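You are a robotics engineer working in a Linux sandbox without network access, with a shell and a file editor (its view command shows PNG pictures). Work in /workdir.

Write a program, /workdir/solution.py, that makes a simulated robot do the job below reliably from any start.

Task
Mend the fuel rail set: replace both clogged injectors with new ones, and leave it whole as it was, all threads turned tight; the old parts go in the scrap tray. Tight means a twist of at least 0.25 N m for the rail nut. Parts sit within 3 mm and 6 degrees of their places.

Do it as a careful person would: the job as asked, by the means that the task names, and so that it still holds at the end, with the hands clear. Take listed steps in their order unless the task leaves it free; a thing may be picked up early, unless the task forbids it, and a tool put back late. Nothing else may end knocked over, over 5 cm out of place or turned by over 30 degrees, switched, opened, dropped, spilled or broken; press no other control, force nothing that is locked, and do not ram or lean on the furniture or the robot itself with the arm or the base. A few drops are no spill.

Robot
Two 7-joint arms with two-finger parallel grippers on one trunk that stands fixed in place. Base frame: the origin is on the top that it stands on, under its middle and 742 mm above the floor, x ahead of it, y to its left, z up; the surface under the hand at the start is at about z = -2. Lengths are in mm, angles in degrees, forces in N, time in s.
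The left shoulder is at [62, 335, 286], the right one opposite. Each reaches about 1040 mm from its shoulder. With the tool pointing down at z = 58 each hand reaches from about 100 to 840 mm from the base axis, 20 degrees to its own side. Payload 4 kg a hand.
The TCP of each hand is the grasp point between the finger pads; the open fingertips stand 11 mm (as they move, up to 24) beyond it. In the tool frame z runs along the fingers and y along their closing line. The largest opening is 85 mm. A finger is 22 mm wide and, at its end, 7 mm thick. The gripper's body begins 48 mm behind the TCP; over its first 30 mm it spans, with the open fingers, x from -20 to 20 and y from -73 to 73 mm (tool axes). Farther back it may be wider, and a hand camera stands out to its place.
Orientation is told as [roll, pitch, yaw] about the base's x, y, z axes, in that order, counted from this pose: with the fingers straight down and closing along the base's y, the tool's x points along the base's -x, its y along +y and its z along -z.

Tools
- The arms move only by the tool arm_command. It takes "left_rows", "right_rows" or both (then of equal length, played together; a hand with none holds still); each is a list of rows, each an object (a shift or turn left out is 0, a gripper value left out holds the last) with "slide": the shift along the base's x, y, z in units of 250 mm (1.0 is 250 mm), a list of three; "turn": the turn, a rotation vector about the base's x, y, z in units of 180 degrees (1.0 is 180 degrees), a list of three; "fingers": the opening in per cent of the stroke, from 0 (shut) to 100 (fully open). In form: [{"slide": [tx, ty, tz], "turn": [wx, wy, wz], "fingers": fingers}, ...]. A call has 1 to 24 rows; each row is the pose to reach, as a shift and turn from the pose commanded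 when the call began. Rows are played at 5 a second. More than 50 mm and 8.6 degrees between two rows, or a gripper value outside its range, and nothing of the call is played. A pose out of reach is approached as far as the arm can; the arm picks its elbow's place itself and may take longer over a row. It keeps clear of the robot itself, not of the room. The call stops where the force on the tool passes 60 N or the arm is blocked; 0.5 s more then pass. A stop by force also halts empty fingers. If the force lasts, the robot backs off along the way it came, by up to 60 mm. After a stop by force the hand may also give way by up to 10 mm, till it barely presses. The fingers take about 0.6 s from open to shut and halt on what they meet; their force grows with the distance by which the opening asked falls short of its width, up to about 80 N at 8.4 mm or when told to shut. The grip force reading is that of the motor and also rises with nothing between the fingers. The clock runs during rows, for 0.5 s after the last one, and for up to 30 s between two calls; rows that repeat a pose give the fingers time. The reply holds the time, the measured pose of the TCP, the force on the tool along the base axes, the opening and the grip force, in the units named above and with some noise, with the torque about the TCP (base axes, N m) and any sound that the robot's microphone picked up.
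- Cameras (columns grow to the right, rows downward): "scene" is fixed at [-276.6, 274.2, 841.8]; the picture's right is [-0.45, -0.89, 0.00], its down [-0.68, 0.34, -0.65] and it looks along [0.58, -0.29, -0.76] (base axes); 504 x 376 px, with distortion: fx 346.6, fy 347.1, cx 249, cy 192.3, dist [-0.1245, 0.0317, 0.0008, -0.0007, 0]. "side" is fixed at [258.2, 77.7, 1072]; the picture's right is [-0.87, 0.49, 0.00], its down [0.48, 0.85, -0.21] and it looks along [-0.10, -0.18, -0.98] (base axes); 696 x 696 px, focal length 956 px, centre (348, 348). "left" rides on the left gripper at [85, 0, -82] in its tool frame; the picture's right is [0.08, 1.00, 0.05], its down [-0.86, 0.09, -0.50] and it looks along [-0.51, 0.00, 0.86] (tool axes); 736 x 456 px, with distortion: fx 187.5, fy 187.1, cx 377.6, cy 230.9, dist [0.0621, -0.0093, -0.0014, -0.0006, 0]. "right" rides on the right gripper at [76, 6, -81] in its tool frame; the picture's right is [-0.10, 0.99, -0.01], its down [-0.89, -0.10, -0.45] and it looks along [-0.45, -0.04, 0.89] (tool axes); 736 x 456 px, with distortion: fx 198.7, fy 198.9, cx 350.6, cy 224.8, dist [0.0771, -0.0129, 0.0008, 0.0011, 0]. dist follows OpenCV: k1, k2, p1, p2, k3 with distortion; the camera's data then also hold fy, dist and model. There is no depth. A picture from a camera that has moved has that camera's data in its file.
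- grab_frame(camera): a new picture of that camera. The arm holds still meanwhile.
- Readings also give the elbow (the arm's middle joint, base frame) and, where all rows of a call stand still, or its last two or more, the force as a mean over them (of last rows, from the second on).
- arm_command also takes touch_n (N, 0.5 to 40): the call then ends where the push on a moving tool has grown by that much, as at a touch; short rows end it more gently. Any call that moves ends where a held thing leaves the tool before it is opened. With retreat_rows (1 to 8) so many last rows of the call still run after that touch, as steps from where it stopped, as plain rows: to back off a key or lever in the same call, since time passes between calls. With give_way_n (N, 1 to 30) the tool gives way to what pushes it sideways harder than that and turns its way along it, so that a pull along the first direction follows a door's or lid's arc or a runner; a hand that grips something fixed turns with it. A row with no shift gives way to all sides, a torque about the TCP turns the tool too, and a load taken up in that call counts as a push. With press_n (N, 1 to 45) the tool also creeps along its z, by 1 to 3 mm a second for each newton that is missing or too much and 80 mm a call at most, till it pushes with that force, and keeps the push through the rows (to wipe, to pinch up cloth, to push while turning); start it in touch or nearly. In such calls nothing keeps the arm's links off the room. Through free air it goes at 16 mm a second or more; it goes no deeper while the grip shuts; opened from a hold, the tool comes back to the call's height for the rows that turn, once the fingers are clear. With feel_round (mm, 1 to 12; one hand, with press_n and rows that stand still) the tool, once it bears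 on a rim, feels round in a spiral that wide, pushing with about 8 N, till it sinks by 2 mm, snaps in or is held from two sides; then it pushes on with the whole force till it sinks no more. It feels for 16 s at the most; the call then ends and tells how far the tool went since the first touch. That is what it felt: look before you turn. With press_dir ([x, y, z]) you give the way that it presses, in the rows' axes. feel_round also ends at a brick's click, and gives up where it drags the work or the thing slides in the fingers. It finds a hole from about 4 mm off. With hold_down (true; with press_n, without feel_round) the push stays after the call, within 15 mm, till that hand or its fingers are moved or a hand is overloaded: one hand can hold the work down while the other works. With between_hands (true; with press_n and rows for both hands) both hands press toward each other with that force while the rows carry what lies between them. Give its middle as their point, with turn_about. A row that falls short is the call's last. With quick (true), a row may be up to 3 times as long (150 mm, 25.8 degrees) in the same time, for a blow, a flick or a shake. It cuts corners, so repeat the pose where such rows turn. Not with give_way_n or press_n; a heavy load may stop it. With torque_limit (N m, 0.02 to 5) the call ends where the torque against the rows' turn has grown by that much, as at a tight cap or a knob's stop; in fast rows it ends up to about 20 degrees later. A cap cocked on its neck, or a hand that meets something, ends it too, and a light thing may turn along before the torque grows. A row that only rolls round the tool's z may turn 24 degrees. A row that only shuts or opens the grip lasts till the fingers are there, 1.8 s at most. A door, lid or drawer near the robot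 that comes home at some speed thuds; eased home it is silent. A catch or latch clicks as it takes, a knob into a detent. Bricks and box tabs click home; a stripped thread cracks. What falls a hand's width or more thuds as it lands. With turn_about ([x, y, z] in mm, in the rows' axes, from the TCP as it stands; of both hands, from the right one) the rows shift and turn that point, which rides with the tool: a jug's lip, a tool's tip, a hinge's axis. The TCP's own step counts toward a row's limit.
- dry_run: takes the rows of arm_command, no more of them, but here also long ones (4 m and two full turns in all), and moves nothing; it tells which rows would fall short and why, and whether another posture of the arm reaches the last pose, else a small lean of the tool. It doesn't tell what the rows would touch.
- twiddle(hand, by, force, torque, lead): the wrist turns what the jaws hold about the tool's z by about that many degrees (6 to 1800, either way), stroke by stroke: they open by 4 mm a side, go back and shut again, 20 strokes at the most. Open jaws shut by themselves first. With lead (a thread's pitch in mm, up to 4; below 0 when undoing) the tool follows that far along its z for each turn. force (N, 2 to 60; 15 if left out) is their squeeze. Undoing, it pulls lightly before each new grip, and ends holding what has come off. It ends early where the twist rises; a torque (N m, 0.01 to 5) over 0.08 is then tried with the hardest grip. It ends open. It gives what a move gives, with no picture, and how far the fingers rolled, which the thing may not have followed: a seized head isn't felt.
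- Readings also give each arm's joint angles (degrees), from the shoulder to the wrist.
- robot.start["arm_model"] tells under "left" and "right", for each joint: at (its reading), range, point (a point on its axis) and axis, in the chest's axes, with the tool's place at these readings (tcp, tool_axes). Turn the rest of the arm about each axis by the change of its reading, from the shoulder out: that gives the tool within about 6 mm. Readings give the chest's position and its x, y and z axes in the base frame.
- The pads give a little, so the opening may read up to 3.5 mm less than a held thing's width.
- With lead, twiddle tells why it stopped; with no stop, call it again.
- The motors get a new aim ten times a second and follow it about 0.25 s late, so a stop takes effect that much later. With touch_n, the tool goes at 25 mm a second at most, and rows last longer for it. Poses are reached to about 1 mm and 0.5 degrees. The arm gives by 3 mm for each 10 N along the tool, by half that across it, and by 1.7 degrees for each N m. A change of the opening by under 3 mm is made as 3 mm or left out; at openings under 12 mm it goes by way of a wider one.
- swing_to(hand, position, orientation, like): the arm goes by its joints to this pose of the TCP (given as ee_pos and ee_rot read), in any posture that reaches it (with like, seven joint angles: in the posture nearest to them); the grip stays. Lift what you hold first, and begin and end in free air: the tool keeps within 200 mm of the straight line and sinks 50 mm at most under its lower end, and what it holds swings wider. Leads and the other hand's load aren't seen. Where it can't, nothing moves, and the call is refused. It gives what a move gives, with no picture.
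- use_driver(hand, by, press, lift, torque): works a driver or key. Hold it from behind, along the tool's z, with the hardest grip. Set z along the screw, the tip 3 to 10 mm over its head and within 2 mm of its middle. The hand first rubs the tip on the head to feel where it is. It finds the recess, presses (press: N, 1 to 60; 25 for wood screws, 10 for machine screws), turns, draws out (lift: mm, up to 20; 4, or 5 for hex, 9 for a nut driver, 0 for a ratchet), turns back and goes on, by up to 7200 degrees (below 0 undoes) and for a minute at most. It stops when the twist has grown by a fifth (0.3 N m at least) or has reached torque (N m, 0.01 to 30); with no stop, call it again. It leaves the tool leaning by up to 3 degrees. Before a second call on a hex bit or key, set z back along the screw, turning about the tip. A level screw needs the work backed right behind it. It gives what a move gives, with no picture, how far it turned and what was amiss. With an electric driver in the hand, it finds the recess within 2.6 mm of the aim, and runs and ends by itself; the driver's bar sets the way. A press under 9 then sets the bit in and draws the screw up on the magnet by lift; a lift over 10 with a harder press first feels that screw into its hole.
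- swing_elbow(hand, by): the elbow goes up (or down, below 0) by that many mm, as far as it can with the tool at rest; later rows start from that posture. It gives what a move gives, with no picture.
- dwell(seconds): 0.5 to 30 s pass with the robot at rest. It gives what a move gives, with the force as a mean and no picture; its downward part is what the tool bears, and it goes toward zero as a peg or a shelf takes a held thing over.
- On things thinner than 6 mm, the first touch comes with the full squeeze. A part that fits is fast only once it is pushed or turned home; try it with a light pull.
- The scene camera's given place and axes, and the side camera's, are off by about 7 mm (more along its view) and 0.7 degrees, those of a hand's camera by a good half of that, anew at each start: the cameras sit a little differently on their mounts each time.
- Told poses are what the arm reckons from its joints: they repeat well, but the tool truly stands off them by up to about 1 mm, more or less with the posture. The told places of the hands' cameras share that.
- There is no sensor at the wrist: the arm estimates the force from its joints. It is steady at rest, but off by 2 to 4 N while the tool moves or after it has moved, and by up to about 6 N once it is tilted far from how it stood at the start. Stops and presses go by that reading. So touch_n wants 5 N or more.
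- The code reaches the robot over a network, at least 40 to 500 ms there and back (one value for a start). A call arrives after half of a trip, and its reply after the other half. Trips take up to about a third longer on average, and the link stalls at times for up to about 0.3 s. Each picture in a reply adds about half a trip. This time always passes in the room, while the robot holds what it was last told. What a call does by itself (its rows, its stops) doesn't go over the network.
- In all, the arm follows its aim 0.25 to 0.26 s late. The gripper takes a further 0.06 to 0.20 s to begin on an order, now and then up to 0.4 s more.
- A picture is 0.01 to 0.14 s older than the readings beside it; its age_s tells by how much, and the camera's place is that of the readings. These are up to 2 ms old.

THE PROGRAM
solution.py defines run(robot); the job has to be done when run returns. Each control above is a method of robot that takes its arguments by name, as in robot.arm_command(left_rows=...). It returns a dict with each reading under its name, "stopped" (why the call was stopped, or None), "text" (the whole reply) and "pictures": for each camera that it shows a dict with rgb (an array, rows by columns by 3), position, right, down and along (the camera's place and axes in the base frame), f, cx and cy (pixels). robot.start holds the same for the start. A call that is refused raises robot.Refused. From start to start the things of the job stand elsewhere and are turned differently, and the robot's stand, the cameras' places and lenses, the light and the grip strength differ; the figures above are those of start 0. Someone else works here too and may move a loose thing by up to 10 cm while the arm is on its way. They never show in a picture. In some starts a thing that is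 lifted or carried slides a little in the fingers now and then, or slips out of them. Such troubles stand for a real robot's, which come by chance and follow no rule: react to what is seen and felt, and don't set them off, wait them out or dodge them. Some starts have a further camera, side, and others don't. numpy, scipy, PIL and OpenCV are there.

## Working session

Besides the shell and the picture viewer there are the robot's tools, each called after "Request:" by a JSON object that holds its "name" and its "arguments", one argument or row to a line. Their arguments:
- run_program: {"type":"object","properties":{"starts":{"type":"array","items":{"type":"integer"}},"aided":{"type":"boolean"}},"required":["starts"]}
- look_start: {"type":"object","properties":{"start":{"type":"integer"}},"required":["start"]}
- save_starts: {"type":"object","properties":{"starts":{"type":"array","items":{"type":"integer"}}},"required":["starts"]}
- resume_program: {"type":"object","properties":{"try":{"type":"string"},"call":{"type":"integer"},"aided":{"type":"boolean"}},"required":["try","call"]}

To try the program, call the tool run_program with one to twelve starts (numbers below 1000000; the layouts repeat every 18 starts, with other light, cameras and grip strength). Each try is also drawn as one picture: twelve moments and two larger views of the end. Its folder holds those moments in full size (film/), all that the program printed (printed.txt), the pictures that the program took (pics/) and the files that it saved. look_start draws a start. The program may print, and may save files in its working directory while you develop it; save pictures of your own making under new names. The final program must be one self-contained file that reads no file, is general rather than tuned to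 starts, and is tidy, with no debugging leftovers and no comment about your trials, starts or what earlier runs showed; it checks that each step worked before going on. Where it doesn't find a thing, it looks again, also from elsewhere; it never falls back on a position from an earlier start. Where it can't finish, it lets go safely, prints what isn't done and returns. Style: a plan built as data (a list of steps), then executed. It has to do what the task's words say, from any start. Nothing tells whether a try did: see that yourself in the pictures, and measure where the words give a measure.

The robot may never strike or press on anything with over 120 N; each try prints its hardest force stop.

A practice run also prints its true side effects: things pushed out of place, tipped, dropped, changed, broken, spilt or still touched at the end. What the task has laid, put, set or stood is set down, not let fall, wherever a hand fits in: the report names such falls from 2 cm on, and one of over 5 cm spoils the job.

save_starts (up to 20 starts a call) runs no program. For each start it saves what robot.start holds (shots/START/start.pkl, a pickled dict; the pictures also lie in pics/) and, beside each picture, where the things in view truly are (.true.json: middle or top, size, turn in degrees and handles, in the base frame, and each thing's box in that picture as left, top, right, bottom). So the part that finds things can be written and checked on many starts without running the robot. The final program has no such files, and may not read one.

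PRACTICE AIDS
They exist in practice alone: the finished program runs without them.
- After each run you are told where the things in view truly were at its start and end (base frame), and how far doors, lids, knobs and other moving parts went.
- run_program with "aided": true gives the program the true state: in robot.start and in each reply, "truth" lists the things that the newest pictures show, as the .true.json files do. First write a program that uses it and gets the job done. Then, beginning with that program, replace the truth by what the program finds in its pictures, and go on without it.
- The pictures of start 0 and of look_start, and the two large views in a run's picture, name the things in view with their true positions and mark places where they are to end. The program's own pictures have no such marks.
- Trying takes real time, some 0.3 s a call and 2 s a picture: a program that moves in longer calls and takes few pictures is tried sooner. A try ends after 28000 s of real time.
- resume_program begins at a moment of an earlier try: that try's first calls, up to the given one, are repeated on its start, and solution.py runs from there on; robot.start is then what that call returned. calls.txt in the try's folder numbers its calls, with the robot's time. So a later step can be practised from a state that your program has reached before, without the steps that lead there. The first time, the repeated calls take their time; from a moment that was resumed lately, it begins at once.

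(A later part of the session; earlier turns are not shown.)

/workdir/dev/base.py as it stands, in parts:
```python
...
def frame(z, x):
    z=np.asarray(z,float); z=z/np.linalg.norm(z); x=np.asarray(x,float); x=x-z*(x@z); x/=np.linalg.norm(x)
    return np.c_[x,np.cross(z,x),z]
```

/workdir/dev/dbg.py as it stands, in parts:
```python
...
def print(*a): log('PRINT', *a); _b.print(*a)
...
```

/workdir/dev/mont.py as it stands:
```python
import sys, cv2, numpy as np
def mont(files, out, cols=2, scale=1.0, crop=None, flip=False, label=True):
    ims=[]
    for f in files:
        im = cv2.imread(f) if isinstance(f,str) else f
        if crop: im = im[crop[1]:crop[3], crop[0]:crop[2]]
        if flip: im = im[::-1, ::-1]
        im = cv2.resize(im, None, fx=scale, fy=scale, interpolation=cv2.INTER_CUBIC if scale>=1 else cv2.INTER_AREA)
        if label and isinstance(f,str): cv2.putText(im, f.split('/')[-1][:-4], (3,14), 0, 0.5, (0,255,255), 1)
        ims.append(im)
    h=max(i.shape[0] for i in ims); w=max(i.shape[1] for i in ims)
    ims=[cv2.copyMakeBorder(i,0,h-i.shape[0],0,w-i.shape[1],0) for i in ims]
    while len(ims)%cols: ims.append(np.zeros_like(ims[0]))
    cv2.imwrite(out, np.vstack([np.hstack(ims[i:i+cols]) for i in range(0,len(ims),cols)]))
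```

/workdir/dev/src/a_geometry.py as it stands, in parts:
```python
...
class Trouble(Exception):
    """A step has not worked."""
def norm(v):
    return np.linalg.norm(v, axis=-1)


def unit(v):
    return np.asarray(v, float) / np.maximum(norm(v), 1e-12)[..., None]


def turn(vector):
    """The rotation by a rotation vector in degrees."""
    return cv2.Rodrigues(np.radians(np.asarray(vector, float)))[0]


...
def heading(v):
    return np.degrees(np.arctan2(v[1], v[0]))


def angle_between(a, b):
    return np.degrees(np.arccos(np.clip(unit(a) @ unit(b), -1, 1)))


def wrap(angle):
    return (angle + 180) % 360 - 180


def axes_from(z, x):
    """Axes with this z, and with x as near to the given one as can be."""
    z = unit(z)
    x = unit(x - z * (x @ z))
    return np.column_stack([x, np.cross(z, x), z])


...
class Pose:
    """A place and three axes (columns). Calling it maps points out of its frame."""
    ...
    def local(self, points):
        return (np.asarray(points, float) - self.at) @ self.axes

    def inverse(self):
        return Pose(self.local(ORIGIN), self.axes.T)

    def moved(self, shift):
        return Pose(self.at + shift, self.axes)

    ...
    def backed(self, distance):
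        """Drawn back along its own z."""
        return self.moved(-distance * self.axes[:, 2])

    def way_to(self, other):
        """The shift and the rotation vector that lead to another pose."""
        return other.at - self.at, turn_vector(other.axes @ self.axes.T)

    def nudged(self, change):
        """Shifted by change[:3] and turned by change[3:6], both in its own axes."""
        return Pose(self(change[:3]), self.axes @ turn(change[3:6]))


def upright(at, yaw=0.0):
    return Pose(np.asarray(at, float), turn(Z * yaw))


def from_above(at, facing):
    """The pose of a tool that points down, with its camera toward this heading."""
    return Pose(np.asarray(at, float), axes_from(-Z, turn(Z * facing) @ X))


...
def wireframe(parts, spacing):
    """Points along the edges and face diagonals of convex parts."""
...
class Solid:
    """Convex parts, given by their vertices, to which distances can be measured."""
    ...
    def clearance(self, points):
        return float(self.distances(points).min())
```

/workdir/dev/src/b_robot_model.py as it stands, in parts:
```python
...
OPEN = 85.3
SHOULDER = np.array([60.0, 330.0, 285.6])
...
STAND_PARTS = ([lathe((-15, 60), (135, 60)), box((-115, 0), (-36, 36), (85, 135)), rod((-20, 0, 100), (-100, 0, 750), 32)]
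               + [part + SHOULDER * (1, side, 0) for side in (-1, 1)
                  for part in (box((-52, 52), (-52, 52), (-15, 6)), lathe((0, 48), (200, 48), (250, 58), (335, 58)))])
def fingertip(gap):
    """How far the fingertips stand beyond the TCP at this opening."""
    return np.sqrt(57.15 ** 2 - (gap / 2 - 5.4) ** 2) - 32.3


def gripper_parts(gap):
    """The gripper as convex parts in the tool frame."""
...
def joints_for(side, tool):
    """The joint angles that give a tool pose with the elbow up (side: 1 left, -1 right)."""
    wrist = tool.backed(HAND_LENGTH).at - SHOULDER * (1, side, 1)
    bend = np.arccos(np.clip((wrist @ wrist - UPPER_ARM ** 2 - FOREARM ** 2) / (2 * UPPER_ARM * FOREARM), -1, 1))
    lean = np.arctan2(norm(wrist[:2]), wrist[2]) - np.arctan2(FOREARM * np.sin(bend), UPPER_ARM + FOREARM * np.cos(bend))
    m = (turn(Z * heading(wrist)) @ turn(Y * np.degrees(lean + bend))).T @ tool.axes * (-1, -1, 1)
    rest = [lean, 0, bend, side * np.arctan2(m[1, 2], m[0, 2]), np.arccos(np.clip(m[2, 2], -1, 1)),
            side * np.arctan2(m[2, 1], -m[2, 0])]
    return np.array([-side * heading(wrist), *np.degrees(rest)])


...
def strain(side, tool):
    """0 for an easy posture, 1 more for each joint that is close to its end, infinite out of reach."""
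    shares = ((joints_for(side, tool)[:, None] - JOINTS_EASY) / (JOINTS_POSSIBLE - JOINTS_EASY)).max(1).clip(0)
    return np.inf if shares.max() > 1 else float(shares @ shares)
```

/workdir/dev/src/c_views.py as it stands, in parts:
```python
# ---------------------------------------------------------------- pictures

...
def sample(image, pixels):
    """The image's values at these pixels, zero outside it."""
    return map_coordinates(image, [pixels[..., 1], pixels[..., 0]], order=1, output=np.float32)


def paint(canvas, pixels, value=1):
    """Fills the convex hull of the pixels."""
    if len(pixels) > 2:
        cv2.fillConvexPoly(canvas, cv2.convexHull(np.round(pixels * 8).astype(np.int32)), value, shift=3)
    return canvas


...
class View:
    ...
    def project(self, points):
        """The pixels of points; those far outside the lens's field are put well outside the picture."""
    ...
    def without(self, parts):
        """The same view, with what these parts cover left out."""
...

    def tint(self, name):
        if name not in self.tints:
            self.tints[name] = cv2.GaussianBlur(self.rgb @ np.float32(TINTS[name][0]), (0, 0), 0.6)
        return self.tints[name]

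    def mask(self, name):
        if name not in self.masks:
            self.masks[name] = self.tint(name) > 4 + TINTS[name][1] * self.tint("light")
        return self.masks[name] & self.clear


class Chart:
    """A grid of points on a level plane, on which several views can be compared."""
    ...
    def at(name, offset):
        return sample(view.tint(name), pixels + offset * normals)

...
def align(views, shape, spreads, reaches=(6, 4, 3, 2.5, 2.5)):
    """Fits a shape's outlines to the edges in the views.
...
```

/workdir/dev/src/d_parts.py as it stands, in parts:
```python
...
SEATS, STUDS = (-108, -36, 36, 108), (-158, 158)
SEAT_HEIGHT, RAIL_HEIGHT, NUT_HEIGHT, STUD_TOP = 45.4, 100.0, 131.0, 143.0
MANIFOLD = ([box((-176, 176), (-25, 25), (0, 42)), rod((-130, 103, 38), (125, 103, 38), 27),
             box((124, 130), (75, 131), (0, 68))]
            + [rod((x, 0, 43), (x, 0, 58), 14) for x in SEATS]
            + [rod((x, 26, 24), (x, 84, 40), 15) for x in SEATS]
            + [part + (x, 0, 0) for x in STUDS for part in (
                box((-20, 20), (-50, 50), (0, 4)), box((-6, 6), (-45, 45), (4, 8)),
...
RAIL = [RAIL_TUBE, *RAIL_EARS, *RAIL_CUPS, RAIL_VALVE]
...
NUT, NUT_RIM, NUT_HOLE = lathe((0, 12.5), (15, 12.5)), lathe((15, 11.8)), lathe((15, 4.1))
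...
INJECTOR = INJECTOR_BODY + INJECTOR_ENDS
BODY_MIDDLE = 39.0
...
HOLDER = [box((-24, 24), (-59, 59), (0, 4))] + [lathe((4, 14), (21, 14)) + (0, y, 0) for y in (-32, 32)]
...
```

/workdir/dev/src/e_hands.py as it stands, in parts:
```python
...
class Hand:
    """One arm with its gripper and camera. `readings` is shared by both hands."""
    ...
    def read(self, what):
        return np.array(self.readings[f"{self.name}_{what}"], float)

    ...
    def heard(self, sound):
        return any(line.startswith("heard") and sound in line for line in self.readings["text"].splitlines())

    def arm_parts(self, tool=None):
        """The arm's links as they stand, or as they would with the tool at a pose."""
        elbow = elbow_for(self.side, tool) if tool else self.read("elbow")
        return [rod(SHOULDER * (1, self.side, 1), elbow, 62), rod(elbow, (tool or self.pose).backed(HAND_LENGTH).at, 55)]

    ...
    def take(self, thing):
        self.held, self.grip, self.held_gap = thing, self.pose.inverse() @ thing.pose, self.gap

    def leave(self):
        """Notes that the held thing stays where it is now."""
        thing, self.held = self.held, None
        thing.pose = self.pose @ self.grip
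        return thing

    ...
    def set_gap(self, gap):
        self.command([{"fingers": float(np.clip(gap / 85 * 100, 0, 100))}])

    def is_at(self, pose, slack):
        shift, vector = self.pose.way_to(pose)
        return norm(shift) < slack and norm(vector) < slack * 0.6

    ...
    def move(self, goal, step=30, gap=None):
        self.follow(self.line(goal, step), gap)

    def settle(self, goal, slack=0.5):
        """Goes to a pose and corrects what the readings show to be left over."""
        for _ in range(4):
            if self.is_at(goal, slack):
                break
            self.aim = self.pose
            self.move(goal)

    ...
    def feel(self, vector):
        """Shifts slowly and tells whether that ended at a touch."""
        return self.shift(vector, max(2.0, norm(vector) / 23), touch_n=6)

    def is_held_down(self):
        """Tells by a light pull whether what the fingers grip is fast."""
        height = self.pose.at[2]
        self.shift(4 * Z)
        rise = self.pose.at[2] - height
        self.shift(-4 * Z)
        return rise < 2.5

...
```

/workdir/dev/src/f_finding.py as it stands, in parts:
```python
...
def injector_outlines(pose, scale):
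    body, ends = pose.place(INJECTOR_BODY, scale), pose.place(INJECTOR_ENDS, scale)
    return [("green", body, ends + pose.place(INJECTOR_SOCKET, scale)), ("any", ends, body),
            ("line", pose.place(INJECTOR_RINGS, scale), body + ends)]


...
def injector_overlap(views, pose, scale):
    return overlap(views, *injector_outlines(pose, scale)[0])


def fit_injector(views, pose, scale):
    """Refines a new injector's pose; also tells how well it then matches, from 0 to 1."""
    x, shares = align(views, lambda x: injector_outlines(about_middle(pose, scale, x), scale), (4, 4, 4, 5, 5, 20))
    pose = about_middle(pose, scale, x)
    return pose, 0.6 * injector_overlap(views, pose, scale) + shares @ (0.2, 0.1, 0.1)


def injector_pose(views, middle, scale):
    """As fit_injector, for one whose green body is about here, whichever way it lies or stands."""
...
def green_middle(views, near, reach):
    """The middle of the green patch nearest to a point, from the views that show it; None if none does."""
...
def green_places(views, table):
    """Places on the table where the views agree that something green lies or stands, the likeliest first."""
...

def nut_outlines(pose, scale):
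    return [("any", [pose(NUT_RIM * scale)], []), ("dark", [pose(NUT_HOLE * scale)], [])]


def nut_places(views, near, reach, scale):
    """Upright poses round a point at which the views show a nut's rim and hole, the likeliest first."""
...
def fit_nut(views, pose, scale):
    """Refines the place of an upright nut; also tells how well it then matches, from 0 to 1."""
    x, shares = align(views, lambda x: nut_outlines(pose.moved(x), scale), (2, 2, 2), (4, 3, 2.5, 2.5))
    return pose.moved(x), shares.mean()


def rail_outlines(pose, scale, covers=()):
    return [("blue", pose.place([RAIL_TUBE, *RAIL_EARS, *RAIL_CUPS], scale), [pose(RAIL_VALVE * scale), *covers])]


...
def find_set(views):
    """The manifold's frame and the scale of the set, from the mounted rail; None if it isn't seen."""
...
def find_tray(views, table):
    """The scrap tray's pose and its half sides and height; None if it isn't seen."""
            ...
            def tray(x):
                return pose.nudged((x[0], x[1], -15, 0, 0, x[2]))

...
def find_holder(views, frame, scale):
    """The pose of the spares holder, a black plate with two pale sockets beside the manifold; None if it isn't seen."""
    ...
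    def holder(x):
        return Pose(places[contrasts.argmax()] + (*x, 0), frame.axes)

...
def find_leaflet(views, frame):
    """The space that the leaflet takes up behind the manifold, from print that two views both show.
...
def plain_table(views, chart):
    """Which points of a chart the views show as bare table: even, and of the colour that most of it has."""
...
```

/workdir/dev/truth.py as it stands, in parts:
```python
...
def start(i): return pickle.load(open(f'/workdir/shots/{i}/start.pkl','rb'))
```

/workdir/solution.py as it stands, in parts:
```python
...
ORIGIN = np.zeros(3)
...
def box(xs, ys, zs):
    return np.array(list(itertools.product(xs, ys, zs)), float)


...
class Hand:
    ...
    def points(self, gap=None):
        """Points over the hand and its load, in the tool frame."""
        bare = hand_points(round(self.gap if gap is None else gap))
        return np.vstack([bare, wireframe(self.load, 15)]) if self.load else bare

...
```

View /workdir/v/a.jpg

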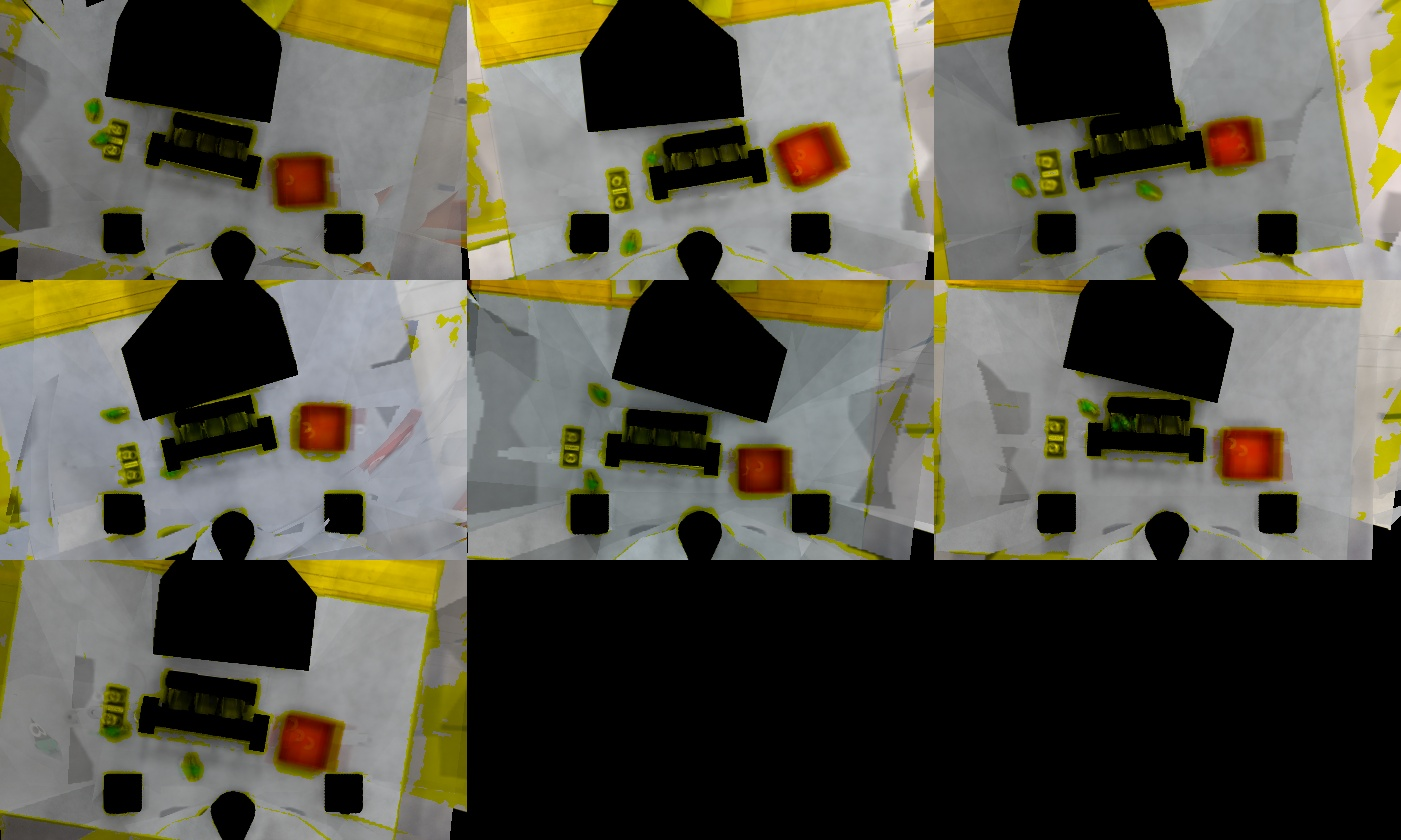

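```bash
cd /workdir/dev && cat > src/g_bench.py <<'EOF'
# ---------------------------------------------------------------- the loose things

@dataclass(eq=False)
class Grasp:
    """A way to take a thing. `hold` names the place where it is gripped."""
    tool: Pose
    width: float
    hold: str = "top"
    cost: float = 0.0


@dataclass(eq=False)
class Thing:
    """A loose part with its pose as last seen or left. `home` is where `taker` took it off the set."""
    pose: Pose
    scale: float
    mounted: bool = True
    home: Pose = None
    taker: Hand = None

    def parts(self, pose=None):
        return (pose or self.pose).place(self.shape, self.scale)

    def middle(self, pose=None):
        return (pose or self.pose)(self.middle_height * self.scale * Z)

    def top_grasp(self, facing, pose=None):
        """The grasp along the thing's own z, with the camera toward this heading in the thing's frame."""
        width = self.top_width * self.scale
        return Grasp((pose or self.pose) @ from_above((self.tip_height * self.scale + fingertip(width)) * Z, facing), width)

    def fit_in_hand(self, sightings, grip):
        """Refines the thing's pose in a hand from pairs of a view and that hand's pose."""
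        pivot = upright((fingertip(self.top_width) - 4) * Z)

        def slid(x):
            return pivot.nudged((x[0], 0, x[1], 0, x[2], 0)) @ pivot.inverse() @ grip @ upright(ORIGIN, x[3])

        views = [view.seen_from(tool) for view, tool in sightings]
        return slid(align(views, lambda x: self.outlines(slid(x).moved(x[4] * Y)), (*self.slides, 0.3))[0])


class Nut(Thing):
    name, shape = "nut", [NUT]
    middle_height, tip_height, top_width, slides = 7.5, 2.5, 24.6, (2, 0.05, 0.05, 1e-3)

    def outlines(self, pose):
        return nut_outlines(pose, self.scale)

    def refit(self, views):
        pose, quality = fit_nut(views, self.pose, self.scale)
        return pose if quality > 0.55 else None

    def find(self, views, reach):
        fits = [fit_nut(views, pose, self.scale) for pose in nut_places(views, self.pose.at, reach + 20, self.scale)[:4]]
        return min((pose for pose, quality in fits if quality > 0.55), key=lambda pose: norm(pose.at - self.pose.at), default=None)

    def grasps(self, table):
        return [self.top_grasp(facing) for facing in range(0, 360, 20)]


class Rail(Thing):
    name, shape = "rail", RAIL
    middle_height, tip_height, top_width, slides = 22.0, 15.0, 22.0, (2, 2, 2, 1e-3)

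    def outlines(self, pose):
        return rail_outlines(pose, self.scale)

    def refit(self, views, pose=None):
        pose = pose or self.pose
        x, shares = align(views, lambda x: self.outlines(pose.nudged((*x[:3], 0, 0, x[3]))), (3, 3, 2, 2))
        return pose.nudged((*x[:3], 0, 0, x[3])) if shares[0] > 0.5 else None

    def find(self, views, reach):
        return self.refit(views)

    def grasps(self, table):
        return [self.top_grasp(facing) for facing in (0, 180)]


class Injector(Thing):
    name, shape = "injector", INJECTOR
    middle_height, tip_height, top_width, slides = BODY_MIDDLE, 55.0, 12.8, (2, 2, 5, 10)

    def outlines(self, pose):
        return injector_outlines(pose, self.scale)

    def refit(self, views):
        pose, quality = fit_injector(views, self.pose, self.scale)
        return pose if quality > 0.55 and injector_overlap(views[-1:], pose, self.scale) > 0.4 else None

    def find(self, views, reach):
        middle = green_middle(views, self.middle(), reach)
        if middle is None:
            return None
        pose, quality = injector_pose(views, middle, self.scale)
        return pose if quality > 0.55 else None

    def grasps(self, table):
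        """By the inlet if it stands. Else across the nozzle end or, where that is cramped, elsewhere."""
        axis = self.pose.axes[:, 2]
        if axis[2] > 0.7:
            return [self.top_grasp(facing) for facing in range(0, 360, 15)]
        across, grasps = unit(np.cross(axis, Z)), []
        for (hold, height, width, closing, cost), pitch, lean, facing in itertools.product(
                [("nozzle", 12, 17.8, across, 0), ("nozzle", 17.5, 19.8, across, 0.7),
                 ("inlet", 62, 12.8, across, 0.5), ("ends", 32, 63.5, axis, 0.5)],
                (0, -13, 13, -26, 26, -39, 39), (0, -9, 9), (-1, 1)):
            along = np.cross(Z, closing)
            axes = turn(along * lean) @ turn(closing * pitch) @ axes_from(-Z, along * facing)
            width *= self.scale
            spot = self.pose((height + 0.12 * pitch * (hold != "ends")) * self.scale * Z)
            tool = Pose(spot, axes).backed(fingertip(width) - 8)
            lowest = tool(box((-11, 11), (-width / 2 - 13, width / 2 + 13), (fingertip(width),)))[:, 2].min()
            grasps.append(Grasp(tool.backed(max(0, table + 1.5 - lowest) / -axes[2, 2]), width, hold,
                                cost + (pitch / 30) ** 2 + (lean / 8) ** 2))
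        return grasps


# ---------------------------------------------------------------- the bench

class Bench:
    """What is known about the table and the things on it."""

    def __init__(self, views):
        found = find_set(views)
        if found is None:
            raise Trouble("the fuel rail is not in view")
        self.frame, self.scale = found
        self.rail = Rail(self.spot(0, RAIL_HEIGHT), self.scale)
        self.nuts = [Nut(self.spot(x, NUT_HEIGHT), self.scale) for x in STUDS]
        self.seated = [Injector(self.spot(x, SEAT_HEIGHT), self.scale) for x in SEATS]
        self.leaflet = find_leaflet(views, self.frame)
        views = [view.without([self.leaflet] + self.rail.parts()) for view in views]
        self.clogged_seats = self.find_clogged(views)
        views = [view.without(part for injector in self.seated for part in injector.parts()) for view in views]
        self.tray, self.tray_size = find_tray(views, self.table) or (None, None)
        self.spares = [Injector(pose, self.scale, False) for pose in find_injectors(views, self.table, self.scale)[:2]]
        if self.tray is None or len(self.spares) < 2:
            raise Trouble("the scrap tray or a new injector is not in view")
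        views = [view.without(self.frame.place(MANIFOLD, self.scale)) for view in views]
        self.holder = find_holder(views, self.frame, self.scale)
        self.chart = Chart((60, 700), (-480, 480), self.table, 5)
        self.bare = plain_table(views, self.chart) & (abs(self.frame.local(self.chart.points)[..., :2]) < (520, 380)).all(2)
        self.things = [self.rail, *self.nuts, *self.seated, *self.spares]

    def find_clogged(self, views):
        """The two seats whose injectors are not green."""
        greens = np.array([injector_overlap(views, injector.pose, self.scale) for injector in self.seated])
        order = np.argsort(greens)
        if greens[order[2]] < 0.15 + greens[order[1]]:
            raise Trouble("the clogged injectors cannot be told from the good ones")
        return sorted(order[:2])

    @property
    def table(self):
        return self.frame.at[2]

    def spot(self, x, height):
        return self.frame @ upright(np.array([x, 0, height]) * self.scale)

    def set_studs(self, first, second):
        """Takes the manifold's frame from where the studs come through the rail's ears."""
        self.scale = norm(second - first) / (STUDS[1] - STUDS[0])
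        self.frame = upright((first + second) / 2 - NUT_HEIGHT * self.scale * Z, heading(second - first))
        self.rail.pose = self.spot(0, RAIL_HEIGHT)
        for injector, x in zip(self.seated, SEATS):
            injector.pose = self.spot(x, SEAT_HEIGHT)
        for thing in self.things:
            thing.scale = self.scale

    def tray_parts(self):
        a, b, height = self.tray_size
        walls = [wall * (sign, sign, 1) for sign in (-1, 1)
                 for wall in (box((a - 6, a), (-b, b), (0, height)), box((-a, a), (b - 6, b), (0, height)))]
        return self.tray.place(walls)

    def parts(self, leave_out):
        """All that stands on the table."""
        return (self.frame.place(MANIFOLD, self.scale) + [self.leaflet] + self.tray_parts()
                + (self.holder.place(HOLDER, self.scale) if self.holder else [])
                + [part for thing in self.things if thing not in leave_out for part in thing.parts()])

    def free_room(self, leave_out):
        """A function that tells how far points are from anything that is not bare table."""
        def cells(points):
            return ((points - self.chart.points[0, 0]) / self.chart.step)[..., 1::-1]

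        free = np.pad(np.uint8(self.bare)[1:-1, 1:-1], 1)
        for part in self.parts(leave_out) + STAND_PARTS:
            paint(free, cells(part), 0)
        room = cv2.distanceTransform(free, cv2.DIST_L2, 5) * self.chart.step
        return lambda points: float(sample(room, cells(points)).min())
EOF
python3 - <<'EOF'
p='src/c_views.py'; s=open(p).read()
s=s.replace('''    def tint(self, name):''','''    def seen_from(self, frame):
        """The same view, with its camera given in another frame."""
        view = copy.copy(self)
        view.camera = frame.inverse() @ self.camera
        return view

    def tint(self, name):''')
open(p,'w').write(s)
p='src/f_finding.py'; s=open(p).read()
s=s.replace('''def nut_outlines(''','''def find_injectors(views, table, scale):
    """The poses of the loose new injectors, the likeliest first."""
    poses = []
    for place in green_places(views, table)[:5]:
        patch = place + box((-8, 0, 8), (-8, 0, 8), (0,))
        showing = [view for view in views if sample(view.mask("green"), view.project(patch)).mean() > 0.15]
        middle = green_middle(showing, place, 30)
        if middle is not None and all(norm(middle - pose(BODY_MIDDLE * scale * Z)) > 18 for pose in poses):
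            pose, quality = injector_pose(showing, middle, scale)
            poses += [pose] * bool(quality > 0.3)
    return poses


def nut_outlines(''')
open(p,'w').write(s)
EOF
cat > src/h_worker.py <<'EOF'
# ---------------------------------------------------------------- looking, taking and putting down

SURVEY = [((280, 130, 380), 75), ((260, 130, 380), -165), ((280, 480, 380), 90)]
WIDER_SURVEY = [((200, 60, 300), 170), ((420, 330, 400), 0), ((150, 560, 300), -10), ((330, 0, 420), 0)]
UNSEEN_SPACE = [box((130, 900), (-450, 450), (-10, 160)), box((380, 900), (-450, 450), (-10, 310))]
PLAY = 12.0
MAY_BE_MOVED = 120.0


def cheapest(options, room_of, least, ample=15.0):
    """The choice with the lowest cost among pairs (cost, choice), where a lack of room adds to the cost."""
    lowest, best = np.inf, None
    for cost, choice in sorted(options, key=lambda option: option[0]):
        if cost >= lowest:
            break
        room = room_of(choice)
        cost += 4 * max(0.0, (ample - room) / (ample - least)) ** 2
        if room >= least and cost < lowest:
            lowest, best = cost, choice
    if best is None:
        raise Trouble("there is no pose with room enough")
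    return best


class Worker:
    """Both hands at the bench."""

    def __init__(self, robot):
        readings = dict(robot.start)
        self.hands = [Hand(robot, name, readings) for name in ("left", "right")]
        self.views = [self.past_robot(hand, hand.view(robot.start["pictures"][hand.name])) for hand in self.hands]
        self.bench, self.tried = None, []

    def other(self, hand):
        return self.hands[hand is self.hands[0]]

    def holder_of(self, thing):
        return next((hand for hand in self.hands if hand.held is thing), None)

    def surroundings(self, *leave_out):
        held = [hand.held for hand in self.hands]
        return STAND_PARTS + (self.bench.parts([*held, *leave_out]) if self.bench else UNSEEN_SPACE)

    def travel(self, hand, goal, gap=None):
        table = box((-300, 1200), (-1200, 1200), (-99, self.bench.table if self.bench else 0))
        hand.travel(goal, Solid(self.surroundings() + self.other(hand).parts() + [table]), gap)

    def send_to_rest(self, hand):
        if not hand.is_at(hand.rest, 10):
            self.travel(hand, hand.rest)

    def go(self, hand, goal, gap=None):
        """Brings a hand to a pose, with the other one out of the way."""
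        self.send_to_rest(self.other(hand))
        self.travel(hand, goal, gap)

    def choose(self, options, leave_out=(), least=2.0, ample=15.0):
        """The best of options (cost, hand, tool poses, opening, ...) without its cost. Those tried before count as worse."""
        solids = {hand: Solid(self.surroundings(*leave_out) + self.other(hand).parts(self.other(hand).rest))
                  for hand in self.hands}
        gauge = functools.cache(lambda hand, gap: hand.gauge(solids[hand], gap))

        def cost_of(cost, hand, poses):
            tried = sum(user is hand and norm(pose.at - poses[0].at) < 10 and abs(pose.axes - poses[0].axes).max() < 0.2
                        for user, pose in self.tried)
            return cost + max(strain(hand.side, pose) for pose in poses) + tried

        choice = cheapest([(cost_of(*option[:3]), option[1:]) for option in options],
                          lambda choice: min(map(gauge(choice[0], choice[2]), choice[1])), least, ample)
        self.tried.append((choice[0], choice[1][0]))
        return choice

    def past_robot(self, hand, view):
        return view.without(STAND_PARTS + hand.arm_parts() + self.other(hand).parts())

    def look(self, hand, thing=None):
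        """A view without the robot and, if a thing is looked at, without the others of its kind."""
        others = [other for other in self.bench.things if type(other) is type(thing) and other is not thing] if thing else []
        return self.past_robot(hand, hand.look()).without(part for other in others for part in other.parts())

    def survey(self, spots):
        views = []
        for hand, (place, facing) in itertools.product(self.hands, spots):
            self.go(hand, from_above(np.multiply(place, (1, hand.side, 1)), facing * hand.side), OPEN)
            views.append(self.look(hand))
        return views

    def close_views(self, thing, hands):
        """Two views of a thing's place from different sides."""
        middle, views = thing.middle(), []
        blockers = Solid(self.surroundings(thing))
        poses = [(distance / 100 + norm(tilt) / 25, from_above(middle, facing).turned(tilt).backed(distance))
                 for facing in range(0, 360, 30) for distance in (75, 120, 170, 230)
                 for tilt in [ORIGIN] + [25 * turn(Z * way) @ X for way in range(0, 360, 90)]]
        for _ in range(2):
            options = []
            for hand, (cost, pose) in itertools.product(hands, poses):
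                eye = pose(hand.mount.at)
                if all(angle_between(eye - middle, view.camera.at - middle) > 28 for view in views):
                    cost += 3 * (blockers.clearance(np.linspace(middle + 12 * Z, eye, 30)) < 2)
                    cost += norm(middle - SHOULDER * (1, hand.side, 0)) / 300 + norm(hand.aim.way_to(pose)[1]) / 500
                    options.append((cost, hand, [pose], OPEN))
            hand, (pose,), _ = self.choose(options, least=10, ample=25)
            self.go(hand, pose, OPEN)
            views.append(self.look(hand, thing))
            hands = [hand]
        return views

    def locate(self, thing, hands):
        """Finds a thing anew round its last known place, and returns the views that show it."""
        for _ in range(3):
            views, before = self.close_views(thing, hands), thing.middle()
            pose = thing.find(views, MAY_BE_MOVED)
            if pose is None:
                raise Trouble(f"the {thing.name} is not where it was")
            thing.pose = pose
            if norm(thing.middle() - before) < 35:
                break
        return views

    def close_on(self, hand, thing, tool, width):
        """Goes the last way to a tool pose and shuts the fingers on a thing."""
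        hand.settle(tool.backed(20))
        if hand.feel(tool.at - hand.aim.at):
            if norm(hand.pose.at - tool.at) > 4:
                raise Trouble(f"the fingers met something on their way to the {thing.name}")
            hand.settle(hand.pose.backed(1.5))
        hand.set_gap(0)
        if abs(hand.gap - width) > 3.5:
            raise Trouble(f"the fingers did not shut on the {thing.name}")

    def pick_up(self, thing, cost_of):
        """Takes a loose thing by the best grasp, with cost_of(hand, grasp) added. Returns the hand and the grasp."""
        views = self.locate(thing, self.hands)

        def choose(keep=None):
            return self.choose([(grasp.cost + cost_of(hand, grasp) - (hand is keep and hand.is_at(grasp.tool.backed(40), 10)),
                                 hand, [grasp.tool, grasp.tool.backed(20), grasp.tool.backed(40)], grasp.width + play, grasp)
                                for hand in self.hands for grasp in thing.grasps(self.bench.table) for play in (PLAY,)],
                               [thing], least=-1, ample=8)

        hand, poses, gap, grasp = choose()
        self.go(hand, poses[-1], gap)
        pose = thing.refit(views + [self.look(hand, thing)])
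        if pose is None:
            raise Trouble(f"the {thing.name} is no longer where it was")
        thing.pose = pose
        self.tried.pop()
        hand, poses, gap, grasp = choose(hand)
        if not hand.is_at(poses[-1], 10) or abs(hand.gap - gap) > 3:
            self.go(hand, poses[-1], gap)
        self.close_on(hand, thing, grasp.tool, grasp.width)
        hand.take(thing)
        hand.move(hand.aim.moved(30 * Z), 8)
        return hand, grasp

    def let_go(self, hand):
        """Opens the fingers and draws back."""
        if hand.held:
            hand.leave()
        hand.set_gap(min(hand.gap + PLAY, OPEN))
        hand.move(hand.aim.backed(35), 12)

    def park(self, hand, reachers):
        """Sets the held thing down on free table, where these hands can reach it."""
        thing, options = hand.held, []
        lying = Pose(ORIGIN, thing.pose.axes)
        lying = lying.moved(-thing.middle(lying) * (1, 1, 0) - np.vstack(thing.parts(lying))[:, 2].min() * Z)
        footprint, room_at = wireframe([np.vstack(thing.parts(lying))], 30), self.bench.free_room([thing])
        for place in box(range(120, 640, 25), range(-450, 451, 25), (self.bench.table,)):
            if room_at(place[None]) > 35 and all(250 < norm(place - SHOULDER * (1, user.side, 0)) < 680 for user in reachers):
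                for yaw in range(0, 360, 15 if thing is self.bench.rail else 45):
                    room, tool = room_at(upright(place, yaw)(footprint)), upright(place, yaw) @ lying @ hand.grip.inverse()
                    if room > 15:
                        cost = norm(place - hand.aim.at) / 400 + abs(wrap(yaw)) / 300 + max(0, 2 - room / 35) ** 2
                        options.append((cost, hand, [tool], hand.gap + PLAY))
        tool = self.choose(options, least=10, ample=40)[1][0]
        self.go(hand, tool.moved(14 * Z))
        if not hand.feel(-24 * Z) or hand.pose.at[2] > tool.at[2] + 8:
            raise Trouble(f"the {thing.name} did not come down on the table")
        self.let_go(hand)

    def lower_into(self, hand, tool, above, slack, offsets):
        """Lowers the held thing until the tool is within slack of a pose; where it lands higher, tries beside."""
        for offset in offsets:
            hand.settle(tool.nudged((offset[0], offset[1], 0, 0, 0, offset[2])).moved(above * Z))
            hand.feel(-(above + 5) * Z)
            if hand.pose.at[2] < tool.at[2] + slack:
                return
            hand.shift((tool.at[2] + above - hand.pose.at[2]) * Z)
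        raise Trouble(f"the {hand.held.name} does not go into its place")

    def hand_over(self, giver, taker, seat):
        """Passes an injector that is held by its nozzle end to a hand that takes it by the inlet."""
        injector, options = giver.held, []
        facings = {facing: strain(taker.side, injector.top_grasp(facing, seat).tool) + (wrap(facing + 90) / 60) ** 2
                   for facing in range(0, 360, 15)}
        facings = {facing: cost for facing, cost in facings.items() if cost < min(facings.values()) + 1}
        for place, toward, rise, roll in itertools.product(((280, 0, 290), (330, 0, 380), (230, 0, 330), (400, 0, 450)),
                                                           (70, 90, 110, 130), (15, 35, 55, 75), range(0, 360, 20)):
            axis = turn(Z * toward * taker.side) @ turn(Y * -rise) @ X
            pose = Pose(np.array(place, float), axes_from(axis, Z) @ turn(Z * roll))
            giving = pose @ giver.grip.inverse()
            cost = strain(giver.side, giving)
            if cost < 2:
                for facing, extra in facings.items():
                    taking = injector.top_grasp(facing, pose).tool
                    options.append((cost + extra + strain(taker.side, taking), (giving, taking, facing)))
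        gap = injector.top_width + 2 * PLAY
        room = {hand: hand.gauge(Solid(self.surroundings()), gap) for hand in self.hands}
        giving, taking, facing = cheapest(options, lambda choice: min(room[giver](choice[0]), room[taker](choice[1])), 25, 50)
        self.go(giver, giving)
        self.travel(taker, taking.backed(30), gap)
        injector.pose = giver.pose @ giver.grip
        pose = injector.refit([self.look_between(hand) for hand in (taker, giver)])
        if pose is None:
            raise Trouble("the injector is not seen in the hand")
        injector.pose = pose
        giver.take(injector)
        grasp = injector.top_grasp(facing)
        self.close_on(taker, injector, grasp.tool, grasp.width)
        taker.take(injector)
        self.let_go(giver)
        taker.grip = injector.fit_in_hand([(self.look_between(hand), taker.pose) for hand in (taker, giver)],
                                          injector.top_grasp(facing, upright(ORIGIN)).tool.inverse())

    def look_between(self, hand):
        other = self.other(hand)
        return hand.look().without(other.pose.place(gripper_parts(other.gap)))

    def check_grip(self, hand):
        """Looks how the held thing sits in the fingers now."""
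        hand.grip = hand.held.fit_in_hand([(hand.look(), hand.pose)], hand.grip)

    def recover(self):
        """Draws the hands back from whatever they were at."""
        for hand in self.hands:
            if not hand.is_at(hand.rest, 10):
                hand.aim = hand.pose
                if not hand.held:
                    hand.set_gap(min(hand.gap + PLAY / 2, OPEN))
                hand.shift(-25 * hand.aim.axes[:, 2], 8)
EOF
cat > src/i_steps.py <<'EOF'
# ---------------------------------------------------------------- the steps

PITCH, STROKE, TIGHT = 1.25, 260, 0.45
PUSH_LIMIT = 52.0


def ring_offsets(*radii):
    return [(0, 0, 0)] + [turn(Z * way) @ (radius, 0, 0) for radius in radii for way in (0, 180, 60, 240, 120, 300)]


def find_everything(worker):
    worker.views += worker.survey(SURVEY if len(worker.views) == 2 else WIDER_SURVEY)
    worker.bench = Bench(worker.views)


def choose_stroke(worker, nut):
    """The hand that can best turn a nut on its stud, the heading at which its undoing stroke begins, and its span."""
    options = []
    for hand, (span, first) in itertools.product(worker.hands, ((STROKE, -130), (170, -130), (170, -85), (170, -40))):
        first += heading(nut.pose.at - SHOULDER * (1, hand.side, 1))
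        poses = [nut.top_grasp(facing, upright(nut.pose.at)).tool for facing in np.linspace(first, first + span, 14)]
        cost = (STROKE - span) / 40 + norm(nut.pose.at - SHOULDER * (1, hand.side, 1)) / 300
        options.append((cost, hand, poses, nut.top_width + PLAY, first, span))
    hand, _, _, first, span = worker.choose(options, least=5)
    return hand, first, span


def measure_stud(worker, hand, nut, first, span):
    """Finds a nut from three sides, and returns where its stud comes through the rail."""
    bench = worker.bench
    worker.go(hand, from_above(nut.pose.at + 55 * Z, first + span), OPEN)
    views = [worker.look(hand)]
    for _ in range(2):
        hand.roll(-span / 2)
        hand.move(hand.aim)
        views.append(worker.look(hand))
    pose = nut.find(views, 15)
    if pose is None:
        raise Trouble("the nut is not seen on its stud")
    nut.pose = pose
    x = align(views, lambda x: rail_outlines(bench.rail.pose.nudged((0, x[0], x[1], 0, 0, x[2])), bench.scale,
                                             [part for each in bench.nuts for part in each.parts()]), (2, 3, 0.5))[0]
    return np.array([*pose.at[:2], bench.spot(0, NUT_HEIGHT).at[2] + x[1]])


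def take_off_nut(worker, number):
    nut = worker.bench.nuts[number]
    if nut.mounted:
        hand, first, span = choose_stroke(worker, nut)
        nut.stud, nut.span = measure_stud(worker, hand, nut, first, span), span
        grasp = nut.top_grasp(first)
        hand.set_gap(grasp.width + PLAY)
        worker.close_on(hand, nut, grasp.tool, grasp.width)
        for turned in range(span, 12 * 360, span):
            if hand.roll(span, span / 360 * PITCH):
                raise Trouble("the nut does not turn")
            if hand.pose.at[2] > nut.top_grasp(0, upright(nut.stud)).tool.at[2] + 4 and not hand.is_held_down():
                break
            regrip(hand, -span, grasp.width)
        else:
            raise Trouble("the nut does not come off")
        hand.feel(-6 * Z)
        nut.pose = nut.home = hand.pose @ nut.top_grasp(0, upright(ORIGIN)).tool.inverse()
        nut.mounted, nut.taker = False, hand
        hand.take(nut)
        worker.check_grip(hand)
        hand.move(hand.aim.moved(25 * Z), 6)
    if worker.holder_of(nut):
        worker.check_grip(nut.taker)
        worker.park(nut.taker, [nut.taker])


def regrip(hand, angle, width):
    """Lets go of a nut, rolls the hand and grips it again."""
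    hand.set_gap(width + PLAY)
    hand.roll(angle)
    hand.set_gap(0)
    if abs(hand.gap - width) > 3.5:
        raise Trouble("the nut is no longer between the fingers")


def take_off_rail(worker):
    bench, rail = worker.bench, worker.bench.rail
    if rail.mounted:
        bench.set_studs(*(nut.stud for nut in bench.nuts))
        hand, (tool,), gap, grasp = worker.choose([(0, hand, [grasp.tool], grasp.width + PLAY, grasp)
                                                   for hand in worker.hands for grasp in rail.grasps(bench.table)], [rail])
        worker.go(hand, tool.backed(35), gap)
        worker.close_on(hand, rail, tool, grasp.width)
        hand.take(rail)
        worker.check_grip(hand)
        rail.home, rail.taker = hand.pose @ hand.grip, hand
        pull_off(hand, 28)
    if worker.holder_of(rail):
        worker.check_grip(rail.taker)
        worker.park(rail.taker, [rail.taker])


def pull_off(hand, distance):
    """Draws the gripped thing straight up off the set."""
    goal, thing = hand.aim.moved(distance * Z), hand.held
    thing.mounted = False
    hand.shift(distance * Z, 2)
    if not hand.is_at(goal, 5):
        hand.leave().mounted = True
        raise Trouble(f"the {thing.name} does not come off")


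def scrap_injector(worker, number):
    bench = worker.bench
    injector = bench.seated[bench.clogged_seats[number]]
    if injector.mounted:
        options = [(norm(bench.tray.at - SHOULDER * (1, hand.side, 0)) / 500
                    + min(cost + strain(hand.side, tool) for cost, tool in tray_places(bench, injector, grip, (0,))),
                    hand, [grasp.tool], grasp.width + PLAY, grasp)
                   for hand in worker.hands for grasp in injector.grasps(bench.table)[::2]
                   for grip in [grasp.tool.inverse() @ injector.pose]]
        hand, (tool,), gap, grasp = worker.choose(options, [injector])
        worker.go(hand, tool.backed(35), gap)
        if injector_overlap([hand.look()], injector.pose, bench.scale) > 0.3:
            raise Trouble("the injector that was taken for clogged looks good")
        worker.close_on(hand, injector, tool, grasp.width)
        hand.take(injector)
        pull_off(hand, 30)
    hand = worker.holder_of(injector)
    if hand:
        tool = worker.choose([(cost, hand, [tool, tool.moved(40 * Z), tool.backed(35)], hand.gap + PLAY)
                              for cost, tool in tray_places(bench, injector, hand.grip, (-24, 24, 0))], least=5, ample=20)[1][0]
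        worker.go(hand, tool.moved(45 * Z))
        hand.look()
        hand.move(tool.moved(20 * Z))
        if hand.feel(-20 * Z) and not hand.is_at(tool, 12):
            raise Trouble("the injector did not come down in the tray")
        worker.let_go(hand)
        hand.look()


def tray_places(bench, injector, grip, offsets):
    """Pairs of a cost and a tool pose that lays an injector in the tray; the flatter, the better."""
    places = []
    for tilt, facing, aside in itertools.product((62, 50, 35, 0), range(0, 360, 30), offsets):
        tool = from_above(ORIGIN, facing + heading(bench.tray.axes[:, 0])).nudged((0, 0, 0, 0, tilt, 0))
        pose = tool @ grip
        lowest = np.vstack(injector.parts(pose))[:, 2].min()
        shift = bench.tray.at + aside * tool.axes[:, 1] - injector.middle(pose) * (1, 1, 0) + (5 - lowest) * Z
        places.append((2 * np.cos(np.radians(tilt)) + (aside == 0), tool.moved(shift)))
    return places


def fit_new_injector(worker, number):
    bench = worker.bench
    injector, seat = bench.spares[number], bench.spot(SEATS[bench.clogged_seats[number]], SEAT_HEIGHT)
    ease = {hand: min(strain(hand.side, injector.top_grasp(facing, seat).tool) for facing in range(-150, -29, 30))
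            for hand in worker.hands}

    def cost_of(hand, grasp):
        if grasp.hold == "top":
            return min(4.0, strain(hand.side, seat @ injector.pose.inverse() @ grasp.tool))
        return min(4.0, ease[worker.other(hand)]) if grasp.hold == "nozzle" else 4.0

    for _ in range(3):
        if worker.holder_of(injector):
            break
        hand, grasp = worker.pick_up(injector, cost_of)
        if cost_of(hand, grasp) >= 4.0:
            worker.park(hand, worker.hands)
        elif grasp.hold == "nozzle":
            worker.hand_over(hand, worker.other(hand), seat)
    hand = worker.holder_of(injector)
    worker.go(hand, (seat @ hand.grip.inverse()).moved(22 * Z))
    worker.check_grip(hand)
    worker.lower_into(hand, seat @ hand.grip.inverse(), 17, 6, ring_offsets(2.0, 3.8))
    worker.check_grip(hand)
    while not hand.heard("snap") and hand.push < PUSH_LIMIT:
        hand.shift(-2 * Z)
    hand.shift(hand.push * 0.3 * Z)
    worker.check_grip(hand)
    if not hand.is_held_down():
        raise Trouble("the injector is not fast in its seat")
    worker.let_go(hand)
    injector.mounted = True
    hand.look()


def put_back_rail(worker):
    rail = worker.bench.rail
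    hand = rail.taker
    if hand.held is not rail:
        worker.pick_up(rail, lambda user, grasp: strain(hand.side, rail.home @ rail.pose.inverse() @ grasp.tool)
                       if user is hand else np.inf)
    worker.go(hand, (rail.home @ hand.grip.inverse()).moved(28 * Z))
    worker.check_grip(hand)
    tool = rail.home @ hand.grip.inverse()
    worker.lower_into(hand, tool, 21, 6, ring_offsets(1.6) + [(0, 0, 0.6), (0, 0, -0.6)])
    while hand.push < 20:
        hand.shift(-2 * Z)
    hand.shift(hand.push * 0.3 * Z)
    if not hand.is_at(tool, 2.5):
        raise Trouble("the rail is not down on its posts")
    worker.let_go(hand)
    rail.mounted = True


def put_back_nut(worker, number):
    nut = worker.bench.nuts[number]
    hand = nut.taker
    if hand.held is not nut:
        worker.pick_up(nut, lambda user, grasp: 0 if user is hand else np.inf)
    hand.grip = Pose(hand.grip.at, nut.top_grasp(0, upright(ORIGIN)).tool.inverse().axes)
    home = upright(nut.home.at, heading(nut.home.axes[:, 0]))
    worker.go(hand, (home @ hand.grip.inverse()).moved(20 * Z))
    worker.check_grip(hand)
    worker.lower_into(hand, home @ hand.grip.inverse(), 9, 1.5, ring_offsets(1.6, 3.0))
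    hand.leave()
    width = nut.top_width * nut.scale
    for turned in range(nut.span, 12 * 360, nut.span):
        if hand.roll(-nut.span, -nut.span / 360 * PITCH, torque_limit=0.35):
            break
        regrip(hand, nut.span, width)
    else:
        raise Trouble("the nut does not get tight")
    hand.set_gap(width + PLAY)
    hand.roll(hand.read("joint angles")[6] * hand.side)
    hand.readings.update(hand.robot.twiddle(hand=hand.name, by=200, force=40, torque=TIGHT, lead=PITCH))
    hand.aim = hand.pose
    if "torque asked" not in str(hand.readings["stopped"]):
        raise Trouble("the nut does not get tight")
    nut.pose, nut.mounted = upright(nut.stud), True
    worker.let_go(hand)
    hand.look()


def clear_hands(worker):
    for hand in worker.hands:
        worker.send_to_rest(hand)


PLAN = [("find the set, the tray and the new injectors", find_everything),
        ("take off the first rail nut", take_off_nut, 0),
        ("take off the second rail nut", take_off_nut, 1),
        ("take off the rail", take_off_rail),
        ("scrap the first clogged injector", scrap_injector, 0),
        ("scrap the second clogged injector", scrap_injector, 1),
        ("fit the first new injector", fit_new_injector, 0),
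        ("fit the second new injector", fit_new_injector, 1),
        ("put the rail back", put_back_rail),
        ("screw the first rail nut tight", put_back_nut, 0),
        ("screw the second rail nut tight", put_back_nut, 1),
        ("bring the hands clear", clear_hands)]
ATTEMPTS = 3


def run(robot):
    worker = Worker(robot)
    for number, (title, step, *arguments) in enumerate(PLAN):
        worker.tried.clear()
        for _ in range(ATTEMPTS):
            try:
                step(worker, *arguments)
                break
            except (Trouble, robot.Refused) as trouble:
                print(f"Trouble in the step '{title}': {trouble}.")
                worker.recover()
        else:
            print("Not done: " + "; ".join(title for title, *_ in PLAN[number:]) + ".")
            return
    print("The fuel rail set is mended.")
EOF
python3 - <<'EOF'
from lib import *
for sd in (1,-1):
    print([joints_for(sd,from_above((300,100*sd,150),f))[6].round() for f in (0,30)])
EOF
```

```text
[np.float64(-44.0), np.float64(-74.0)]
[np.float64(-44.0), np.float64(-14.0)]
```

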